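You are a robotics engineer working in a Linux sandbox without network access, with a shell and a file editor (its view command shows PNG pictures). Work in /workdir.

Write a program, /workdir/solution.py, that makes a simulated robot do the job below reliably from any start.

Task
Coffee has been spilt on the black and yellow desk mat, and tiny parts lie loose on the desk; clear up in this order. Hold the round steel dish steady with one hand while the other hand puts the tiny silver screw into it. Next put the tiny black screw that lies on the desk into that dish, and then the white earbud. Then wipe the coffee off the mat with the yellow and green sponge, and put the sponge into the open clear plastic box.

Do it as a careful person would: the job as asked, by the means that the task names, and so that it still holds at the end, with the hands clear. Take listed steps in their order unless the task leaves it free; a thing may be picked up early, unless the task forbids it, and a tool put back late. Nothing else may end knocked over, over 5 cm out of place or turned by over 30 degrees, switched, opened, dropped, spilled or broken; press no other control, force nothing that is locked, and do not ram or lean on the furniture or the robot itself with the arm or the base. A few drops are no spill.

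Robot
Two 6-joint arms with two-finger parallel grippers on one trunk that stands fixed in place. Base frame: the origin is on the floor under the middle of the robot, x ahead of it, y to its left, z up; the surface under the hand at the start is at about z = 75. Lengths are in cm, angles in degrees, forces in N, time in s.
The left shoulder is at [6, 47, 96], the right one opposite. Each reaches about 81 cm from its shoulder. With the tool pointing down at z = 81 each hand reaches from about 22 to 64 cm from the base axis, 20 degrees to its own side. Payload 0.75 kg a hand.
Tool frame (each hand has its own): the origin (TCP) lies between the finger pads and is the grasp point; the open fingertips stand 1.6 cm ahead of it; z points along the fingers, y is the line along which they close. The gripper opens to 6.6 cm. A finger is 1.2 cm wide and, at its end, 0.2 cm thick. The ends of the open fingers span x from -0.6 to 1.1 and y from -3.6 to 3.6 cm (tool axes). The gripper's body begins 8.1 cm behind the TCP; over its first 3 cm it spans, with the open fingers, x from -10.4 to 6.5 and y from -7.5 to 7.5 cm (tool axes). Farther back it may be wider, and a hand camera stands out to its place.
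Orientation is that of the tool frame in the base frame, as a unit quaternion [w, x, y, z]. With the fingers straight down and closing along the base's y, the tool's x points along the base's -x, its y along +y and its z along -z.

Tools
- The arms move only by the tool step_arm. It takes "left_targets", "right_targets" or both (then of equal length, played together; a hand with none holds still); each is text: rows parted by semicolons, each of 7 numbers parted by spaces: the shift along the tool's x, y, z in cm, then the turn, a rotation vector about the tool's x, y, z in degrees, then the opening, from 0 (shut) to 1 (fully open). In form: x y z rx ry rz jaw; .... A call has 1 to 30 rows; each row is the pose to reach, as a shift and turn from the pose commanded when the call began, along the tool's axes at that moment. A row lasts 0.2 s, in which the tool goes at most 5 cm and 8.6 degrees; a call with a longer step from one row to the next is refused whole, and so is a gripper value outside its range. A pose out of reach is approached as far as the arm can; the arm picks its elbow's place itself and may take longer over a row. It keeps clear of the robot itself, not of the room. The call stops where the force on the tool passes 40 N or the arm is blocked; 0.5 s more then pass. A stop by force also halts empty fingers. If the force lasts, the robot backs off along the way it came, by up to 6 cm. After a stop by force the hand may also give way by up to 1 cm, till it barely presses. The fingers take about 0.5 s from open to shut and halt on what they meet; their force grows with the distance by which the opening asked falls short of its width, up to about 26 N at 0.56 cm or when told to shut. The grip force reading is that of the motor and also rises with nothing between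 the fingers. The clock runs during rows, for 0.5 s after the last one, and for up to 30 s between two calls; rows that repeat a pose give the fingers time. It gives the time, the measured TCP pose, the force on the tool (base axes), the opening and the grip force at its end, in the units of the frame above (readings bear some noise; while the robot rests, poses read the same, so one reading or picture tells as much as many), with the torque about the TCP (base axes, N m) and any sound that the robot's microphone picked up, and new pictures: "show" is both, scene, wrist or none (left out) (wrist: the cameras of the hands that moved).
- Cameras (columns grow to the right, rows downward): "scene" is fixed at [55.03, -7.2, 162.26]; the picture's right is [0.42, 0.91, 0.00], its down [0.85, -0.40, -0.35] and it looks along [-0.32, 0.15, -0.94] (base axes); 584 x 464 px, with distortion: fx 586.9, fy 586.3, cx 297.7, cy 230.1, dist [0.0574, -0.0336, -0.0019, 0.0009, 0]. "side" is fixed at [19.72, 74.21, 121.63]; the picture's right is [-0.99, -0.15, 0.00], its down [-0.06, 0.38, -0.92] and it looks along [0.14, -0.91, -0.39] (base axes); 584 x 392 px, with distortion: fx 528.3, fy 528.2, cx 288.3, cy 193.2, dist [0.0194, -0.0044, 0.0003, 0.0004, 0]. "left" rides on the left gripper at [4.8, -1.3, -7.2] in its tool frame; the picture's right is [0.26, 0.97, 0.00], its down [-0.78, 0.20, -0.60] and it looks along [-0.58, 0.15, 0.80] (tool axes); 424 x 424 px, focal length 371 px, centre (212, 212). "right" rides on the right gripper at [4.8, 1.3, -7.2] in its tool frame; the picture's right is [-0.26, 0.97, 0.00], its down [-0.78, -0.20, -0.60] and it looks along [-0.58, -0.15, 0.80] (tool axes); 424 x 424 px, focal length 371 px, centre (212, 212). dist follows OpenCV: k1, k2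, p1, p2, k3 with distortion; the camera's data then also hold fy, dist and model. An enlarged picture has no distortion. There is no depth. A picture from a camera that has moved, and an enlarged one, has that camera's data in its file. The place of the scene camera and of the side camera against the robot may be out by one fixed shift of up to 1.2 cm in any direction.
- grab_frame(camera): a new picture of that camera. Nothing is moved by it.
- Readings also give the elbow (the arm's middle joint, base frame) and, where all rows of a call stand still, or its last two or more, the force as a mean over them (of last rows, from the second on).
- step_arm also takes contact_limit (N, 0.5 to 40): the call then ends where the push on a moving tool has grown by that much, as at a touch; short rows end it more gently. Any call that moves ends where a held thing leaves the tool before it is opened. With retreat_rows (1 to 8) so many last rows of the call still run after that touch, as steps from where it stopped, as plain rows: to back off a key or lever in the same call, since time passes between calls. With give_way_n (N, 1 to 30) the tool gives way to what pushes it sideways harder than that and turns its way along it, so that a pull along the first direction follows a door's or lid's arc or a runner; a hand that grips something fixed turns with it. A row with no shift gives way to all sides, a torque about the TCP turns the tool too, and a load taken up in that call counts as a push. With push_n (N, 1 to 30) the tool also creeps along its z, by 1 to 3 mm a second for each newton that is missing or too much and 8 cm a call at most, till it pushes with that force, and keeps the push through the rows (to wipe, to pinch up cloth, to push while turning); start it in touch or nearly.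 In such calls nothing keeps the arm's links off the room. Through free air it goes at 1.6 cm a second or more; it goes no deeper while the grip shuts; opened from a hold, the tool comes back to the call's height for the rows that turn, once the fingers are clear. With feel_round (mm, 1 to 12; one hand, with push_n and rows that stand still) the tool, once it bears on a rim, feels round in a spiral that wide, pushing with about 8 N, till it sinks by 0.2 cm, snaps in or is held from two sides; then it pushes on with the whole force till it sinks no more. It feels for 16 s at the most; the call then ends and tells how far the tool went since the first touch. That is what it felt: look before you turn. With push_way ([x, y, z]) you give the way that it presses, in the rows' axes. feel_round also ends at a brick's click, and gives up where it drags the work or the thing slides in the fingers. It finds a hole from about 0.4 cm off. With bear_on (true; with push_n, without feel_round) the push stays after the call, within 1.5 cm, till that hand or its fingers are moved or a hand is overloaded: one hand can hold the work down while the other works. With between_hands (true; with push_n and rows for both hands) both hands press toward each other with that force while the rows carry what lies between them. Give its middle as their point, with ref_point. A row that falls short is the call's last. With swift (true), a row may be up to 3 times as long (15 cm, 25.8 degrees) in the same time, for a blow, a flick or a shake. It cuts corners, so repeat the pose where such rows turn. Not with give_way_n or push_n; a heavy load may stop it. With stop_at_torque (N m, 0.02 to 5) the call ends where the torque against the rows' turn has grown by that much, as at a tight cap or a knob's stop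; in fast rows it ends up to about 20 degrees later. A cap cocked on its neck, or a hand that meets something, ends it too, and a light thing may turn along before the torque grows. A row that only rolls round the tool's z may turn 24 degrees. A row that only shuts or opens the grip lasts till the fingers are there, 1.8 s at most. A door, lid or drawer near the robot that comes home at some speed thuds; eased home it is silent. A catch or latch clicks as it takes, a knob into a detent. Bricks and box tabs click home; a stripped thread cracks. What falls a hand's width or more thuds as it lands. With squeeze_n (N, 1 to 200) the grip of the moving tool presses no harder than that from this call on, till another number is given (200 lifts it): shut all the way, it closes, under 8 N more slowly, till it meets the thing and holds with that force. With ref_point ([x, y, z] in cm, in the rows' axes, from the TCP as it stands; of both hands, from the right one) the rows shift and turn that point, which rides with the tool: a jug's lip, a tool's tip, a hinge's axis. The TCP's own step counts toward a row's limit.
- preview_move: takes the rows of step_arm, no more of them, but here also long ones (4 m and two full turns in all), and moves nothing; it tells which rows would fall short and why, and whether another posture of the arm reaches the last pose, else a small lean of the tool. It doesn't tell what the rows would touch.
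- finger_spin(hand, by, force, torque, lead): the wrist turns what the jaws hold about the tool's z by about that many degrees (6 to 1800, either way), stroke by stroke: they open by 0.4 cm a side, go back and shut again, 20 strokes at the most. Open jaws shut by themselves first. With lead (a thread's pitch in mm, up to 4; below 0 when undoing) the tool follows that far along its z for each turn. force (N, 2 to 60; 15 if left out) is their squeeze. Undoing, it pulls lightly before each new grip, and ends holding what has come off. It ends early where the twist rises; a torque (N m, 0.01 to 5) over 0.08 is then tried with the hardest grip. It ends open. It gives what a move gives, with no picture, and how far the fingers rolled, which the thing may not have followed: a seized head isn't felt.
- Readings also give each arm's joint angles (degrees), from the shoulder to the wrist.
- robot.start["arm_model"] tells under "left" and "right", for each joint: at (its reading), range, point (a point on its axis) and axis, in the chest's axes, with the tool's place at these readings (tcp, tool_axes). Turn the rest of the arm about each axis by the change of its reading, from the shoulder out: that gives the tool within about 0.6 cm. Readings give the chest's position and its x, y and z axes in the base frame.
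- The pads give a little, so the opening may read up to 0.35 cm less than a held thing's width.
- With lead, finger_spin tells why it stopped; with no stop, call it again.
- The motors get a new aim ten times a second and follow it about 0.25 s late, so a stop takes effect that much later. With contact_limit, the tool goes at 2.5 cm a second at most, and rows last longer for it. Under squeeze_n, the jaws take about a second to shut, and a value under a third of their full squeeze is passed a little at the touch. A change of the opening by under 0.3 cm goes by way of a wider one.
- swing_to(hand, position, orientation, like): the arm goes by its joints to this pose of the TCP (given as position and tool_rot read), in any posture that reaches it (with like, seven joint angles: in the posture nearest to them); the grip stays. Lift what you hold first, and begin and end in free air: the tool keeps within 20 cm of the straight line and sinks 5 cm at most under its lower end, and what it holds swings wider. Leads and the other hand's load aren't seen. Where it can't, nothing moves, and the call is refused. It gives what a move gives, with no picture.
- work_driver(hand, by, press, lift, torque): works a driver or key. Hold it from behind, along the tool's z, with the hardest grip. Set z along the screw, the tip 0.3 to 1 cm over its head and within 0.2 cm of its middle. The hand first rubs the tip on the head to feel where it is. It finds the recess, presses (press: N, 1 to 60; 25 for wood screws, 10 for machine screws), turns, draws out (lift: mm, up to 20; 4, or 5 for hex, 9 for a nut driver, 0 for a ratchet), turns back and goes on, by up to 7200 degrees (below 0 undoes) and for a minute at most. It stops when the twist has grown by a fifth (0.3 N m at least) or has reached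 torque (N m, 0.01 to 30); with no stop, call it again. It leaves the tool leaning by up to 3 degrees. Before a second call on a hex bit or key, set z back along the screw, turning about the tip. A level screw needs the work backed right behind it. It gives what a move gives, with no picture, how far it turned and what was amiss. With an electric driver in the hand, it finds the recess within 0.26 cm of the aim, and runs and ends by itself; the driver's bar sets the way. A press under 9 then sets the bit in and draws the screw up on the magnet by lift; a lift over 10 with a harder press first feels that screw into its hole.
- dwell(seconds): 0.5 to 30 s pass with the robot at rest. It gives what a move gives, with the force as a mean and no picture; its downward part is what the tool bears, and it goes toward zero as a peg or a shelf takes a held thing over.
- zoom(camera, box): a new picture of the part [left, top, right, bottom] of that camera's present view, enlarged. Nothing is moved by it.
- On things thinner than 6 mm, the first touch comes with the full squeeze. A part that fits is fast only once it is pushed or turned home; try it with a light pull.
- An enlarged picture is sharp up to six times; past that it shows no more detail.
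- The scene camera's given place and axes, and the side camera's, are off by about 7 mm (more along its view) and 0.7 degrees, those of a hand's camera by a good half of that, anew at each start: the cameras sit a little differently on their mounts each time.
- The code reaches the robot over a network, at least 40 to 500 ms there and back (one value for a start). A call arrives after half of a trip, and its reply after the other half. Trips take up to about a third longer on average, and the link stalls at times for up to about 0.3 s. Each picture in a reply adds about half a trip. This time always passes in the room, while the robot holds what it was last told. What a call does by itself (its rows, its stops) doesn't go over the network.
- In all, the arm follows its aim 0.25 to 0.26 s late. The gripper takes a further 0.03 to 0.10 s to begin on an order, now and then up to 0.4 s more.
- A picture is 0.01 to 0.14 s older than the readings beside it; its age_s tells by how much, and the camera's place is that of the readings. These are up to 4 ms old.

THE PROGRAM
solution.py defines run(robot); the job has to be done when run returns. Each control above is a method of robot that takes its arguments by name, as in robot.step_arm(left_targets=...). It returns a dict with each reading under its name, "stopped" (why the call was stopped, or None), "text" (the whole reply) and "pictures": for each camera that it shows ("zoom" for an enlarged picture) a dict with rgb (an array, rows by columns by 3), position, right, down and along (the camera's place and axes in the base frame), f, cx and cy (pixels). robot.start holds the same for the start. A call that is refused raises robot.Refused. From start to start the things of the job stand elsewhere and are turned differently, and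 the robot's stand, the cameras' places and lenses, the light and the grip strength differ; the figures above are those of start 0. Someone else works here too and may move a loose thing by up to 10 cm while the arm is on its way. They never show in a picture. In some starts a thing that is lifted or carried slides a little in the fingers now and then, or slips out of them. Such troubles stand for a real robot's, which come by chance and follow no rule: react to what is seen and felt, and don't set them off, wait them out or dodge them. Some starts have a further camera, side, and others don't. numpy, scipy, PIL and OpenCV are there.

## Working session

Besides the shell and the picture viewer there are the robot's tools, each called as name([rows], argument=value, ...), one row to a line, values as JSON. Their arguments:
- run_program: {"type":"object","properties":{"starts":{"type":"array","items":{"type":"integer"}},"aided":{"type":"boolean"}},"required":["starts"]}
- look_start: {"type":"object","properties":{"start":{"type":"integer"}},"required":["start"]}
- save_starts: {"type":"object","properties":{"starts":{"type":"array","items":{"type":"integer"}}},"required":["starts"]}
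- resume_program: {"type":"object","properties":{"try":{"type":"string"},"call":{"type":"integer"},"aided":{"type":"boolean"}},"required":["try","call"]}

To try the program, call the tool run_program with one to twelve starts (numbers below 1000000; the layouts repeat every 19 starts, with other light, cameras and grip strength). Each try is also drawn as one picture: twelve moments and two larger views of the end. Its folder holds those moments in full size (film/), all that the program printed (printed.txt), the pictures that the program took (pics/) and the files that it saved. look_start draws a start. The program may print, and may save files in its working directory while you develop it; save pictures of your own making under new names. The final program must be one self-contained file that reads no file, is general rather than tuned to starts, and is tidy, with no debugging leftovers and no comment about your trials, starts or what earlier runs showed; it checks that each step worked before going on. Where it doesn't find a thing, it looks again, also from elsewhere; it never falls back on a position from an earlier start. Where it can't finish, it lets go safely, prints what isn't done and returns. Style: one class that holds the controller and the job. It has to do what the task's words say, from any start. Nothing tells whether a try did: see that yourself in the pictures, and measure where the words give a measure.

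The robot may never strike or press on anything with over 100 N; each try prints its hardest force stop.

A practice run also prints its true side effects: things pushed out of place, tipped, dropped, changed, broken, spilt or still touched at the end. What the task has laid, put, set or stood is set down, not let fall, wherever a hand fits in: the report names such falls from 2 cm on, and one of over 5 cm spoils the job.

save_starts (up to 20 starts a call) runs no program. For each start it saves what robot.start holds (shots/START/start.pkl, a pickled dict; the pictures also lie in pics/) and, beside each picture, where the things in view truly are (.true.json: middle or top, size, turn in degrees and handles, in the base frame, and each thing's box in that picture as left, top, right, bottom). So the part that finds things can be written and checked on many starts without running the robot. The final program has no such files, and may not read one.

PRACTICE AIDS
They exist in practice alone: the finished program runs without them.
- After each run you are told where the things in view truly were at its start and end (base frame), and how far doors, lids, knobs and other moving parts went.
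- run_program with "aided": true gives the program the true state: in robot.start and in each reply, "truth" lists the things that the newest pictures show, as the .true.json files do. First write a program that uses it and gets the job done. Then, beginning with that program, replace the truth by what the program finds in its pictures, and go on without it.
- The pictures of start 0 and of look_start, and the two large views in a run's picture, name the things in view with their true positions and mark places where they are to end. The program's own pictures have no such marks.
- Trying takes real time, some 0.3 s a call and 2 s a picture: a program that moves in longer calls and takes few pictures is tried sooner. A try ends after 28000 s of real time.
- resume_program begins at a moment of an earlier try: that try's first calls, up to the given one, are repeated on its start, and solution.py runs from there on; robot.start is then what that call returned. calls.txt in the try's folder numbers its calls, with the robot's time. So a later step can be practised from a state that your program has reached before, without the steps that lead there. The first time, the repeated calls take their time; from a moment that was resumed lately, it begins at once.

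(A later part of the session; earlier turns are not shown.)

run_program(starts=[119404,495304,338576,743809,499435,34883,301636,557251,413920,265243])

```text
start 119404: the program ran to its end; ended at 406 s after 167 calls; force stops 0; side effects: none; picture: runs/044_start119404/film.png
truly, at the start (base frame, cm): steel parts dish middle [41.0, -4.0, 77.1], turned -90.0 degrees; case screw middle [31.4, 3.6, 75.3], turned -51.0 degrees; parts dish top [41.0, -4.0, 76.4], turned -90.0 degrees; case screw middle [43.3, 5.8, 75.3], turned -31.0 degrees; earbud middle [39.6, -19.0, 76.1], turned 117.0 degrees; sponge middle [35.0, 13.1, 76.6]; screw tub top [50.0, 11.0, 75.4], turned -90.0 degrees; parts box middle [50.0, 11.0, 78.0], turned -90.0 degrees; soldering iron middle [62.2, -7.8, 78.8], turned -90.0 degrees; opened home computer middle [45.3, 51.0, 78.9], turned -37.0 degrees; circuit board middle [60.6, -23.2, 76.0], turned -86.0 degrees; iron stand middle [62.2, -8.3, 77.3], turned -90.0 degrees; soldering station switch middle [68.7, 4.6, 82.0], turned to -0.0 degrees (shut 0.0, open 44.0); circuit board middle [60.6, -32.2, 76.0], turned -114.0 degrees; temperature dial middle [68.8, 6.6, 78.1], turned to 0.0 degrees (shut 0.0, open 270.0); iron cord middle [69.7, 15.1, 75.5]
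truly, at the end (base frame, cm): steel parts dish middle [40.8, -4.0, 77.1], turned -89.0 degrees; case screw middle [41.4, -4.7, 76.7], turned -65.0 degrees; parts dish top [40.8, -4.0, 76.4], turned -89.0 degrees; case screw middle [40.9, -1.5, 76.7], turned -61.0 degrees; earbud middle [39.0, -5.9, 77.5], turned 116.0 degrees; sponge middle [50.0, 10.1, 77.0]; screw tub top [50.0, 11.0, 75.4], turned -90.0 degrees; video adapter cover middle [34.3, 42.9, 77.6], turned -37.0 degrees; opened home computer middle [45.3, 51.0, 78.9], turned -37.0 degrees; desk mat middle [49.9, 65.0, 75.1], turned -90.0 degrees; memory chip middle [57.9, -48.9, 75.3], turned -102.0 degrees; memory chip middle [58.4, -43.8, 75.3], turned -66.0 degrees; solder wick middle [59.4, -38.6, 75.4], turned -115.0 degrees; memory chip middle [62.2, -46.2, 75.3], turned -128.0 degrees
truly, parts that move: soldering station switch turns from 0 (shut) to 44 (open) degrees: -0 at the start, -0 to -0 on the way, -0 at the end; temperature dial turns from 0 (shut) to 270 (open) degrees: 0 at the start, 0 to 0 on the way, 0 at the end; right key slides from 0 (shut) to 4 (open) mm: -0 at the start, -0 to -0 on the way, -0 at the end; down key slides from 0 (shut) to 4 (open) mm: -0 at the start, -0 to -0 on the way, -0 at the end; left key slides from 0 (shut) to 4 (open) mm: -0 at the start, -0 to -0 on the way, -0 at the end
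The desk is cleared.

start 495304: the program ran to its end; ended at 379 s after 169 calls; force stops 0; side effects: none; picture: runs/044_start495304/film.png
truly, at the start (base frame, cm): steel parts dish middle [46.0, 1.0, 77.1], turned -90.0 degrees; case screw middle [35.8, 7.3, 75.3], turned -40.0 degrees; parts dish top [46.0, 1.0, 76.4], turned -90.0 degrees; case screw middle [35.7, 4.8, 75.3], turned -11.0 degrees; earbud middle [37.5, -11.5, 76.1], turned -120.0 degrees; sponge middle [43.4, 19.4, 76.6]; screw tub top [55.0, 16.0, 75.4], turned -90.0 degrees; video adapter cover middle [39.3, 47.9, 77.6], turned -37.0 degrees; parts box middle [55.0, 16.0, 78.0], turned -90.0 degrees; opened home computer middle [50.3, 56.0, 78.9], turned -37.0 degrees; circuit board middle [65.6, -18.2, 76.0], turned -86.0 degrees; soldering iron middle [67.2, -2.8, 78.8], turned -90.0 degrees; iron stand middle [67.2, -3.3, 77.3], turned -90.0 degrees; circuit board middle [65.6, -27.2, 76.0], turned -114.0 degrees
truly, at the end (base frame, cm): steel parts dish middle [45.9, 0.7, 77.1], turned -90.0 degrees; case screw middle [46.3, 0.6, 76.7], turned -42.0 degrees; parts dish top [45.9, 0.7, 76.4], turned -90.0 degrees; case screw middle [46.7, 2.4, 76.7], turned -39.0 degrees; earbud middle [44.5, -0.4, 77.5], turned -119.0 degrees; sponge middle [55.1, 15.6, 77.0]; screw tub top [55.0, 16.0, 75.4], turned -90.0 degrees; video adapter cover middle [39.3, 47.9, 77.6], turned -37.0 degrees; opened home computer middle [50.3, 56.0, 78.9], turned -37.0 degrees; memory chip middle [62.9, -43.9, 75.3], turned -102.0 degrees; memory chip middle [63.4, -38.8, 75.3], turned -66.0 degrees; desk mat middle [54.9, 70.0, 75.1], turned -90.0 degrees
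truly, parts that move: soldering station switch turns from 0 (shut) to 44 (open) degrees: -0 at the start, -0 to -0 on the way, -0 at the end; temperature dial turns from 0 (shut) to 270 (open) degrees: 0 at the start, 0 to 0 on the way, 0 at the end; right key slides from 0 (shut) to 4 (open) mm: -0 at the start, -0 to -0 on the way, -0 at the end
The desk is cleared.

start 338576: the program ran to its end; ended at 372 s after 165 calls; force stops 0; side effects: none; picture: runs/044_start338576/film.png
truly, at the start (base frame, cm): steel parts dish middle [46.0, 1.0, 77.1], turned -90.0 degrees; case screw middle [41.7, 11.7, 75.3], turned -173.0 degrees; parts dish top [46.0, 1.0, 76.4], turned -90.0 degrees; case screw middle [44.6, 11.1, 75.3], turned 164.0 degrees; earbud middle [45.6, -24.4, 76.1], turned -27.0 degrees; sponge middle [41.9, 18.4, 76.6]; screw tub top [55.0, 16.0, 75.4], turned -90.0 degrees; video adapter cover middle [39.3, 47.9, 77.6], turned -37.0 degrees; parts box middle [55.0, 16.0, 78.0], turned -90.0 degrees; opened home computer middle [50.3, 56.0, 78.9], turned -37.0 degrees
truly, at the end (base frame, cm): steel parts dish middle [46.0, 1.1, 77.1], turned -90.0 degrees; case screw middle [45.5, 1.3, 76.7], turned 155.0 degrees; parts dish top [46.0, 1.1, 76.4], turned -90.0 degrees; case screw middle [45.8, 3.8, 76.7], turned 133.0 degrees; earbud middle [45.9, -2.0, 77.5], turned -11.0 degrees; sponge middle [55.0, 15.1, 77.0]; screw tub top [55.0, 16.0, 75.4], turned -90.0 degrees; video adapter cover middle [39.3, 47.9, 77.6], turned -37.0 degrees; opened home computer middle [50.3, 56.0, 78.9], turned -37.0 degrees
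truly, parts that move: soldering station switch turns from 0 (shut) to 44 (open) degrees: -0 at the start, -0 to -0 on the way, -0 at the end; temperature dial turns from 0 (shut) to 270 (open) degrees: 0 at the start, 0 to 0 on the way, 0 at the end; right key slides from 0 (shut) to 4 (open) mm: -0 at the start, -0 to -0 on the way, -0 at the end
The desk is cleared.

start 743809: the program ran to its end; ended at 533 s after 236 calls; force stops 0; side effects: none; picture: runs/044_start743809/film.png
truly, at the start (base frame, cm): steel parts dish middle [37.6, -4.4, 77.1], turned -110.0 degrees; case screw middle [31.6, 10.7, 75.3], turned -83.0 degrees; parts dish top [37.6, -4.4, 76.4], turned -110.0 degrees; case screw middle [40.5, 13.6, 75.3], turned 147.0 degrees; earbud middle [51.7, -13.8, 76.1], turned -177.0 degrees; sponge middle [36.0, 20.0, 76.6]; screw tub top [50.0, 16.0, 75.4], turned -90.0 degrees; parts box middle [50.0, 16.0, 78.0], turned -90.0 degrees; video adapter cover middle [34.3, 47.9, 77.6], turned -37.0 degrees; opened home computer middle [45.3, 56.0, 78.9], turned -37.0 degrees; soldering iron middle [62.2, -2.8, 78.8], turned -90.0 degrees; circuit board middle [60.6, -18.2, 76.0], turned -86.0 degrees; iron stand middle [62.2, -3.3, 77.3], turned -90.0 degrees
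truly, at the end (base frame, cm): steel parts dish middle [36.9, -4.6, 77.1], turned -104.0 degrees; case screw middle [38.1, -4.5, 76.6], turned -60.0 degrees; parts dish top [36.9, -4.6, 76.4], turned -104.0 degrees; case screw middle [34.7, -5.3, 76.6], turned -20.0 degrees; earbud middle [38.7, -2.9, 77.5], turned -177.0 degrees; sponge middle [49.9, 15.3, 77.0]; screw tub top [50.0, 16.0, 75.4], turned -90.0 degrees; video adapter cover middle [34.3, 47.9, 77.6], turned -37.0 degrees; opened home computer middle [45.3, 56.0, 78.9], turned -37.0 degrees; memory chip middle [57.9, -43.9, 75.3], turned -102.0 degrees; memory chip middle [58.4, -38.8, 75.3], turned -66.0 degrees; desk mat middle [49.9, 70.0, 75.1], turned -90.0 degrees; memory chip middle [62.2, -41.2, 75.3], turned -128.0 degrees; solder wick middle [59.4, -33.6, 75.4], turned -115.0 degrees
truly, parts that move: soldering station switch turns from 0 (shut) to 44 (open) degrees: -0 at the start, -0 to -0 on the way, -0 at the end; temperature dial turns from 0 (shut) to 270 (open) degrees: 0 at the start, 0 to 0 on the way, 0 at the end; right key slides from 0 (shut) to 4 (open) mm: -0 at the start, -0 to -0 on the way, -0 at the end; down key slides from 0 (shut) to 4 (open) mm: -0 at the start, -0 to -0 on the way, -0 at the end; fan rotor turns from 0 (shut) to 360 (open) degrees: 0 at the start, 0 to 0 on the way, 0 at the end
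Setback: the fingers missed the black screw
The desk is cleared.

start 499435: the program ran to its end; ended at 538 s after 238 calls; force stops 0; side effects: none; picture: runs/044_start499435/film.png
truly, at the start (base frame, cm): steel parts dish middle [45.0, -12.1, 77.1], turned -92.0 degrees; case screw middle [41.7, -1.4, 75.3], turned 115.0 degrees; parts dish top [45.0, -12.1, 76.4], turned -92.0 degrees; case screw middle [44.4, 8.4, 75.3], turned -78.0 degrees; earbud middle [38.0, -25.0, 76.1], turned -45.0 degrees; sponge middle [43.8, 15.7, 76.6]; screw tub top [55.0, 11.0, 75.4], turned -90.0 degrees; parts box middle [55.0, 11.0, 78.0], turned -90.0 degrees; soldering iron middle [67.2, -7.8, 78.8], turned -90.0 degrees; video adapter cover middle [39.3, 42.9, 77.6], turned -37.0 degrees; iron stand middle [67.2, -8.2, 77.3], turned -90.0 degrees; circuit board middle [65.6, -23.2, 76.0], turned -86.0 degrees; circuit board middle [65.6, -32.2, 76.0], turned -114.0 degrees
truly, at the end (base frame, cm): steel parts dish middle [45.4, -12.2, 77.1], turned -95.0 degrees; case screw middle [44.5, -11.7, 76.6], turned 143.0 degrees; parts dish top [45.4, -12.2, 76.4], turned -95.0 degrees; case screw middle [46.0, -14.4, 76.7], turned 174.0 degrees; earbud middle [43.6, -14.1, 77.5], turned -45.0 degrees; sponge middle [55.0, 10.4, 77.0]; screw tub top [55.0, 11.0, 75.4], turned -90.0 degrees; video adapter cover middle [39.3, 42.9, 77.6], turned -37.0 degrees; opened home computer middle [50.3, 51.0, 78.9], turned -37.0 degrees; desk mat middle [54.9, 65.0, 75.1], turned -90.0 degrees; memory chip middle [62.9, -48.9, 75.3], turned -102.0 degrees; memory chip middle [63.4, -43.8, 75.3], turned -66.0 degrees
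truly, parts that move: soldering station switch turns from 0 (shut) to 44 (open) degrees: -0 at the start, -0 to -0 on the way, -0 at the end; temperature dial turns from 0 (shut) to 270 (open) degrees: 0 at the start, 0 to 0 on the way, 0 at the end; right key slides from 0 (shut) to 4 (open) mm: -0 at the start, -0 to -0 on the way, -0 at the end; down key slides from 0 (shut) to 4 (open) mm: -0 at the start, -0 to -0 on the way, -0 at the end; left key slides from 0 (shut) to 4 (open) mm: -0 at the start, -0 to -0 on the way, -0 at the end; end key slides from 0 (shut) to 4 (open) mm: -0 at the start, -0 to -0 on the way, -0 at the end
Setback: the black screw is not in the fingers
The desk is cleared.

start 34883: the program ran to its end; ended at 392 s after 167 calls; force stops 0; side effects: none; picture: runs/044_start34883/film.png
truly, at the start (base frame, cm): steel parts dish middle [41.0, -4.0, 77.1], turned -90.0 degrees; case screw middle [33.2, 5.5, 75.3], turned -43.0 degrees; parts dish top [41.0, -4.0, 76.4], turned -90.0 degrees; case screw middle [43.1, 7.8, 75.3], turned 28.0 degrees; earbud middle [33.2, -16.2, 76.1], turned 139.0 degrees; sponge middle [34.8, 13.7, 76.6]; screw tub top [50.0, 11.0, 75.4], turned -90.0 degrees; parts box middle [50.0, 11.0, 78.0], turned -90.0 degrees; soldering iron middle [62.2, -7.8, 78.8], turned -90.0 degrees; opened home computer middle [45.3, 51.0, 78.9], turned -37.0 degrees
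truly, at the end (base frame, cm): steel parts dish middle [41.0, -4.2, 77.1], turned -90.0 degrees; case screw middle [41.4, -4.5, 76.6], turned -55.0 degrees; parts dish top [41.0, -4.2, 76.4], turned -90.0 degrees; case screw middle [40.6, -0.7, 76.7], turned 117.0 degrees; earbud middle [39.1, -5.9, 77.5], turned 139.0 degrees; sponge middle [50.1, 10.4, 77.0]; screw tub top [50.0, 11.0, 75.4], turned -90.0 degrees; video adapter cover middle [34.3, 42.9, 77.6], turned -37.0 degrees; opened home computer middle [45.3, 51.0, 78.9], turned -37.0 degrees; desk mat middle [49.9, 65.0, 75.1], turned -90.0 degrees; memory chip middle [57.9, -48.9, 75.3], turned -102.0 degrees; memory chip middle [58.4, -43.8, 75.3], turned -66.0 degrees; solder wick middle [59.4, -38.6, 75.4], turned -115.0 degrees; memory chip middle [62.2, -46.2, 75.3], turned -128.0 degrees
truly, parts that move: soldering station switch turns from 0 (shut) to 44 (open) degrees: -0 at the start, -0 to -0 on the way, -0 at the end; right key slides from 0 (shut) to 4 (open) mm: -0 at the start, -0 to -0 on the way, -0 at the end; down key slides from 0 (shut) to 4 (open) mm: -0 at the start, -0 to -0 on the way, -0 at the end; temperature dial turns from 0 (shut) to 270 (open) degrees: 0 at the start, 0 to 0 on the way, 0 at the end; left key slides from 0 (shut) to 4 (open) mm: -0 at the start, -0 to -0 on the way, -0 at the end; second ctrl key slides from 0 (shut) to 4 (open) mm: -0 at the start, -0 to -0 on the way, -0 at the end
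The desk is cleared.

start 301636: the program ran to its end; ended at 367 s after 166 calls; force stops 0; side effects: none; picture: runs/044_start301636/film.png
truly, at the start (base frame, cm): steel parts dish middle [41.0, -4.0, 77.1], turned -90.0 degrees; case screw middle [37.3, 7.3, 75.3], turned -98.0 degrees; parts dish top [41.0, -4.0, 76.4], turned -90.0 degrees; case screw middle [40.5, 5.6, 75.3], turned -9.0 degrees; earbud middle [41.3, -19.5, 76.1], turned 106.0 degrees; sponge middle [36.5, 13.1, 76.6]; screw tub top [50.0, 11.0, 75.4], turned -90.0 degrees; parts box middle [50.0, 11.0, 78.0], turned -90.0 degrees; video adapter cover middle [34.3, 42.9, 77.6], turned -37.0 degrees; soldering iron middle [62.2, -7.8, 78.8], turned -90.0 degrees; iron stand middle [62.2, -8.2, 77.3], turned -90.0 degrees; opened home computer middle [45.3, 51.0, 78.9], turned -37.0 degrees; circuit board middle [60.6, -23.2, 76.0], turned -86.0 degrees; soldering station switch middle [68.7, 4.6, 82.0], turned to -0.0 degrees (shut 0.0, open 44.0); circuit board middle [60.6, -32.2, 76.0], turned -114.0 degrees; temperature dial middle [68.8, 6.6, 78.1], turned to 0.0 degrees (shut 0.0, open 270.0)
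truly, at the end (base frame, cm): steel parts dish middle [41.1, -3.8, 77.1], turned -91.0 degrees; case screw middle [41.5, -3.9, 76.7], turned -30.0 degrees; parts dish top [41.1, -3.8, 76.4], turned -91.0 degrees; case screw middle [38.8, -4.0, 76.7], turned -38.0 degrees; earbud middle [42.7, -2.2, 77.5], turned 106.0 degrees; sponge middle [49.9, 10.5, 77.0]; screw tub top [50.0, 11.0, 75.4], turned -90.0 degrees; video adapter cover middle [34.3, 42.9, 77.6], turned -37.0 degrees; opened home computer middle [45.3, 51.0, 78.9], turned -37.0 degrees; desk mat middle [49.9, 65.0, 75.1], turned -90.0 degrees; memory chip middle [57.9, -48.9, 75.3], turned -102.0 degrees; memory chip middle [58.4, -43.8, 75.3], turned -66.0 degrees; solder wick middle [59.5, -38.5, 75.4], turned -115.0 degrees; memory chip middle [62.2, -46.2, 75.3], turned -128.0 degrees; circuit board middle [60.6, -32.2, 76.0], turned -114.0 degrees
truly, parts that move: soldering station switch turns from 0 (shut) to 44 (open) degrees: -0 at the start, -0 to -0 on the way, -0 at the end; temperature dial turns from 0 (shut) to 270 (open) degrees: 0 at the start, 0 to 0 on the way, 0 at the end; right key slides from 0 (shut) to 4 (open) mm: -0 at the start, -0 to -0 on the way, -0 at the end; down key slides from 0 (shut) to 4 (open) mm: -0 at the start, -0 to -0 on the way, -0 at the end; left key slides from 0 (shut) to 4 (open) mm: -0 at the start, -0 to -0 on the way, -0 at the end; computer select key slides from 0 (shut) to 4 (open) mm: -0 at the start, -0 to -0 on the way, -0 at the end; computer graph key slides from 0 (shut) to 4 (open) mm: -0 at the start, -0 to -0 on the way, -0 at the end
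The desk is cleared.

start 557251: the program ran to its end; ended at 423 s after 166 calls; force stops 0; side effects: none; picture: runs/044_start557251/film.png
truly, at the start (base frame, cm): steel parts dish middle [35.8, -5.2, 77.1], turned -88.0 degrees; case screw middle [32.3, 5.0, 75.3], turned -10.0 degrees; parts dish top [35.8, -5.2, 76.4], turned -88.0 degrees; case screw middle [45.9, 0.1, 75.3], turned -25.0 degrees; earbud middle [48.0, -6.5, 76.1], turned -28.0 degrees; sponge middle [37.9, 14.1, 76.6]; screw tub top [50.0, 11.0, 75.4], turned -90.0 degrees; parts box middle [50.0, 11.0, 78.0], turned -90.0 degrees; video adapter cover middle [34.3, 42.9, 77.6], turned -37.0 degrees; soldering iron middle [62.2, -7.8, 78.8], turned -90.0 degrees; opened home computer middle [45.3, 51.0, 78.9], turned -37.0 degrees; iron stand middle [62.2, -8.2, 77.3], turned -90.0 degrees; circuit board middle [60.6, -23.2, 76.0], turned -86.0 degrees; soldering station switch middle [68.7, 4.6, 82.0], turned to -0.0 degrees (shut 0.0, open 44.0); circuit board middle [60.6, -32.2, 76.0], turned -114.0 degrees; temperature dial middle [68.8, 6.6, 78.1], turned to 0.0 degrees (shut 0.0, open 270.0)
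truly, at the end (base frame, cm): steel parts dish middle [35.4, -5.2, 77.1], turned -84.0 degrees; case screw middle [35.9, -5.6, 76.7], turned -37.0 degrees; parts dish top [35.4, -5.2, 76.4], turned -84.0 degrees; case screw middle [38.2, -6.9, 76.6], turned 20.0 degrees; earbud middle [33.1, -7.5, 77.5], turned -28.0 degrees; sponge middle [49.8, 10.4, 77.0]; screw tub top [49.8, 11.0, 75.4], turned -91.0 degrees; video adapter cover middle [34.3, 42.9, 77.6], turned -37.0 degrees; opened home computer middle [45.3, 51.0, 78.9], turned -37.0 degrees; desk mat middle [49.9, 65.0, 75.1], turned -90.0 degrees; memory chip middle [57.9, -48.9, 75.3], turned -102.0 degrees; memory chip middle [58.4, -43.8, 75.3], turned -66.0 degrees; solder wick middle [59.5, -38.5, 75.4], turned -115.0 degrees; memory chip middle [62.2, -46.2, 75.3], turned -128.0 degrees
truly, parts that move: soldering station switch turns from 0 (shut) to 44 (open) degrees: -0 at the start, -0 to -0 on the way, -0 at the end; temperature dial turns from 0 (shut) to 270 (open) degrees: 0 at the start, 0 to 0 on the way, 0 at the end; right key slides from 0 (shut) to 4 (open) mm: -0 at the start, -0 to -0 on the way, -0 at the end; down key slides from 0 (shut) to 4 (open) mm: -0 at the start, -0 to -0 on the way, -0 at the end; left key slides from 0 (shut) to 4 (open) mm: -0 at the start, -0 to -0 on the way, -0 at the end
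The desk is cleared.

start 413920: the program ran to its end; ended at 428 s after 167 calls; force stops 0; side effects: none; picture: runs/044_start413920/film.png
truly, at the start (base frame, cm): steel parts dish middle [45.6, -8.4, 77.1], turned -106.0 degrees; case screw middle [36.7, 10.9, 75.3], turned -149.0 degrees; parts dish top [45.6, -8.4, 76.4], turned -106.0 degrees; case screw middle [43.2, 11.6, 75.3], turned 24.0 degrees; earbud middle [32.1, -13.3, 76.1], turned 22.0 degrees; sponge middle [38.9, 19.6, 76.6]; screw tub top [50.0, 16.0, 75.4], turned -90.0 degrees; parts box middle [50.0, 16.0, 78.0], turned -90.0 degrees; soldering iron middle [62.2, -2.8, 78.8], turned -90.0 degrees; iron stand middle [62.2, -3.2, 77.3], turned -90.0 degrees; circuit board middle [60.6, -18.2, 76.0], turned -86.0 degrees; video adapter cover middle [34.3, 47.9, 77.6], turned -37.0 degrees; soldering station switch middle [68.7, 9.6, 82.0], turned to -0.0 degrees (shut 0.0, open 44.0); circuit board middle [60.6, -27.2, 76.0], turned -114.0 degrees; circuit board middle [68.4, -19.6, 76.0], turned -59.0 degrees; temperature dial middle [68.8, 11.6, 78.1], turned to 0.0 degrees (shut 0.0, open 270.0)
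truly, at the end (base frame, cm): steel parts dish middle [45.3, -8.6, 77.1], turned -103.0 degrees; case screw middle [45.1, -7.7, 76.6], turned 179.0 degrees; parts dish top [45.3, -8.6, 76.4], turned -103.0 degrees; case screw middle [43.3, -9.5, 76.6], turned -41.0 degrees; earbud middle [47.5, -6.6, 77.5], turned 23.0 degrees; sponge middle [50.1, 15.4, 77.0]; screw tub top [50.0, 16.0, 75.4], turned -90.0 degrees; video adapter cover middle [34.3, 47.9, 77.6], turned -37.0 degrees; opened home computer middle [45.3, 56.0, 78.9], turned -37.0 degrees; memory chip middle [57.9, -43.9, 75.3], turned -102.0 degrees; memory chip middle [58.4, -38.8, 75.3], turned -66.0 degrees; desk mat middle [49.9, 70.0, 75.1], turned -90.0 degrees; memory chip middle [62.2, -41.2, 75.3], turned -128.0 degrees; solder wick middle [59.5, -33.5, 75.4], turned -115.0 degrees; copy socket lever middle [66.7, -55.4, 80.4], turned to 0.0 degrees (shut 0.0, open 80.0)
truly, parts that move: soldering station switch turns from 0 (shut) to 44 (open) degrees: -0 at the start, -0 to -0 on the way, -0 at the end; temperature dial turns from 0 (shut) to 270 (open) degrees: 0 at the start, 0 to 0 on the way, 0 at the end; right key slides from 0 (shut) to 4 (open) mm: -0 at the start, -0 to -0 on the way, -0 at the end; fume fan switch turns from 0 (shut) to 44 (open) degrees: -0 at the start, -0 to -0 on the way, -0 at the end; copy socket lever turns from 0 (shut) to 80 (open) degrees: 0 at the start, 0 to 0 on the way, 0 at the end
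The desk is cleared.

start 265243: the program ran to its end; ended at 384 s after 166 calls; force stops 0; side effects: none; picture: runs/044_start265243/film.png
truly, at the start (base frame, cm): steel parts dish middle [41.0, 1.0, 77.1], turned -90.0 degrees; case screw middle [34.9, 10.5, 75.3], turned 150.0 degrees; parts dish top [41.0, 1.0, 76.4], turned -90.0 degrees; case screw middle [41.8, 12.3, 75.3], turned -38.0 degrees; earbud middle [37.8, -12.5, 76.1], turned 61.0 degrees; sponge middle [36.6, 18.9, 76.6]; screw tub top [50.0, 16.0, 75.4], turned -90.0 degrees; video adapter cover middle [34.3, 47.9, 77.6], turned -37.0 degrees; soldering iron middle [62.2, -2.8, 78.8], turned -90.0 degrees; parts box middle [50.0, 16.0, 78.0], turned -90.0 degrees; circuit board middle [60.6, -18.2, 76.0], turned -86.0 degrees; iron stand middle [62.2, -3.2, 77.3], turned -90.0 degrees; opened home computer middle [45.3, 56.0, 78.9], turned -37.0 degrees; circuit board middle [60.6, -27.2, 76.0], turned -114.0 degrees; soldering station switch middle [68.7, 9.6, 82.0], turned to -0.0 degrees (shut 0.0, open 44.0); circuit board middle [68.4, -19.6, 76.0], turned -59.0 degrees
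truly, at the end (base frame, cm): steel parts dish middle [41.1, 1.1, 77.1], turned -91.0 degrees; case screw middle [40.8, 1.1, 76.7], turned 145.0 degrees; parts dish top [41.1, 1.1, 76.4], turned -91.0 degrees; case screw middle [41.7, 3.1, 76.7], turned -36.0 degrees; earbud middle [39.4, -0.8, 77.5], turned 61.0 degrees; sponge middle [50.0, 15.6, 77.0]; screw tub top [50.0, 16.0, 75.4], turned -90.0 degrees; video adapter cover middle [34.3, 47.9, 77.6], turned -37.0 degrees; opened home computer middle [45.3, 56.0, 78.9], turned -37.0 degrees; memory chip middle [57.9, -43.9, 75.3], turned -102.0 degrees; memory chip middle [58.4, -38.8, 75.3], turned -66.0 degrees; desk mat middle [49.9, 70.0, 75.1], turned -90.0 degrees; memory chip middle [62.2, -41.2, 75.3], turned -128.0 degrees; solder wick middle [59.5, -33.5, 75.4], turned -115.0 degrees
truly, parts that move: soldering station switch turns from 0 (shut) to 44 (open) degrees: -0 at the start, -0 to -0 on the way, -0 at the end; temperature dial turns from 0 (shut) to 270 (open) degrees: 0 at the start, 0 to 0 on the way, 0 at the end; right key slides from 0 (shut) to 4 (open) mm: -0 at the start, -0 to -0 on the way, -0 at the end
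The desk is cleared.
```

```bash
cd /workdir/dev; python3 mats.py 044; cat mats.py pics.py calls.py
```

```text
import sys,glob
from PIL import Image,ImageDraw
runs=sorted(glob.glob('/workdir/runs/'+sys.argv[1]+'_*'))
S=(400,318)
W=Image.new('RGB',(S[0]*4,S[1]*((len(runs)+3)//4)))
for i,r in enumerate(runs):
    f=sorted(glob.glob(r+'/film/*.png'))
    m=Image.open(f[-1]).convert('RGB').resize(S,Image.LANCZOS); ImageDraw.Draw(m).text((3,3),r.split('start')[-1],fill='red')
    W.paste(m,(S[0]*(i%4),S[1]*(i//4)))
W.save('/workdir/view/a.png')
from replay import *
# pics.py cols size RUN:calls RUN:calls ...
ims=[]; S=int(sys.argv[2])
for a in sys.argv[3:]:
    run,c=a.split(':'); L=load(run)
    for i in eval('['+c+']'):
        if i>=len(L): continue
        for n,p in (L[i][2].get('pictures') or {}).items():
            im=np.array(p['rgb']); im=cv2.resize(im,None,fx=S/max(im.shape),fy=S/max(im.shape),interpolation=cv2.INTER_AREA)
            cv2.putText(im,str(i),(3,16),0,.55,(255,0,0),2); ims.append(im)
mosaic(ims,int(sys.argv[1])); print(len(ims))
from replay import *
L=load(sys.argv[1]); names=sys.argv[4].split(',') if len(sys.argv)>4 else []
for i in range(int(sys.argv[2]),min(len(L),int(sys.argv[3])+1)):
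    n,k,r=L[i]
    a='left' if 'left_targets' in k else 'right' if 'right_targets' in k else None
    o=f'{i} {n[:4]} {k.get("camera") or a or ""}'
    if a and 'refused' not in r: o+=f' {r[a+"_position"]} F{r[a+"_force"]} w{r[a+"_grip_width"]} g{r[a+"_grasp_force"]} {(r["stopped"] or "")[:40]}'
    if a:
      for t in r.get('truth') or []:
        if t['name'] in names: o+=f' | {t["name"][:5]} {t.get("centre") or t.get("top")} {t.get("yaw")} t{t.get("tilt")}'
    s=[l for l in r.get('text','').split('\n') if 'sound' in l.lower() or 'thud' in l]
    print(o,*s)
```

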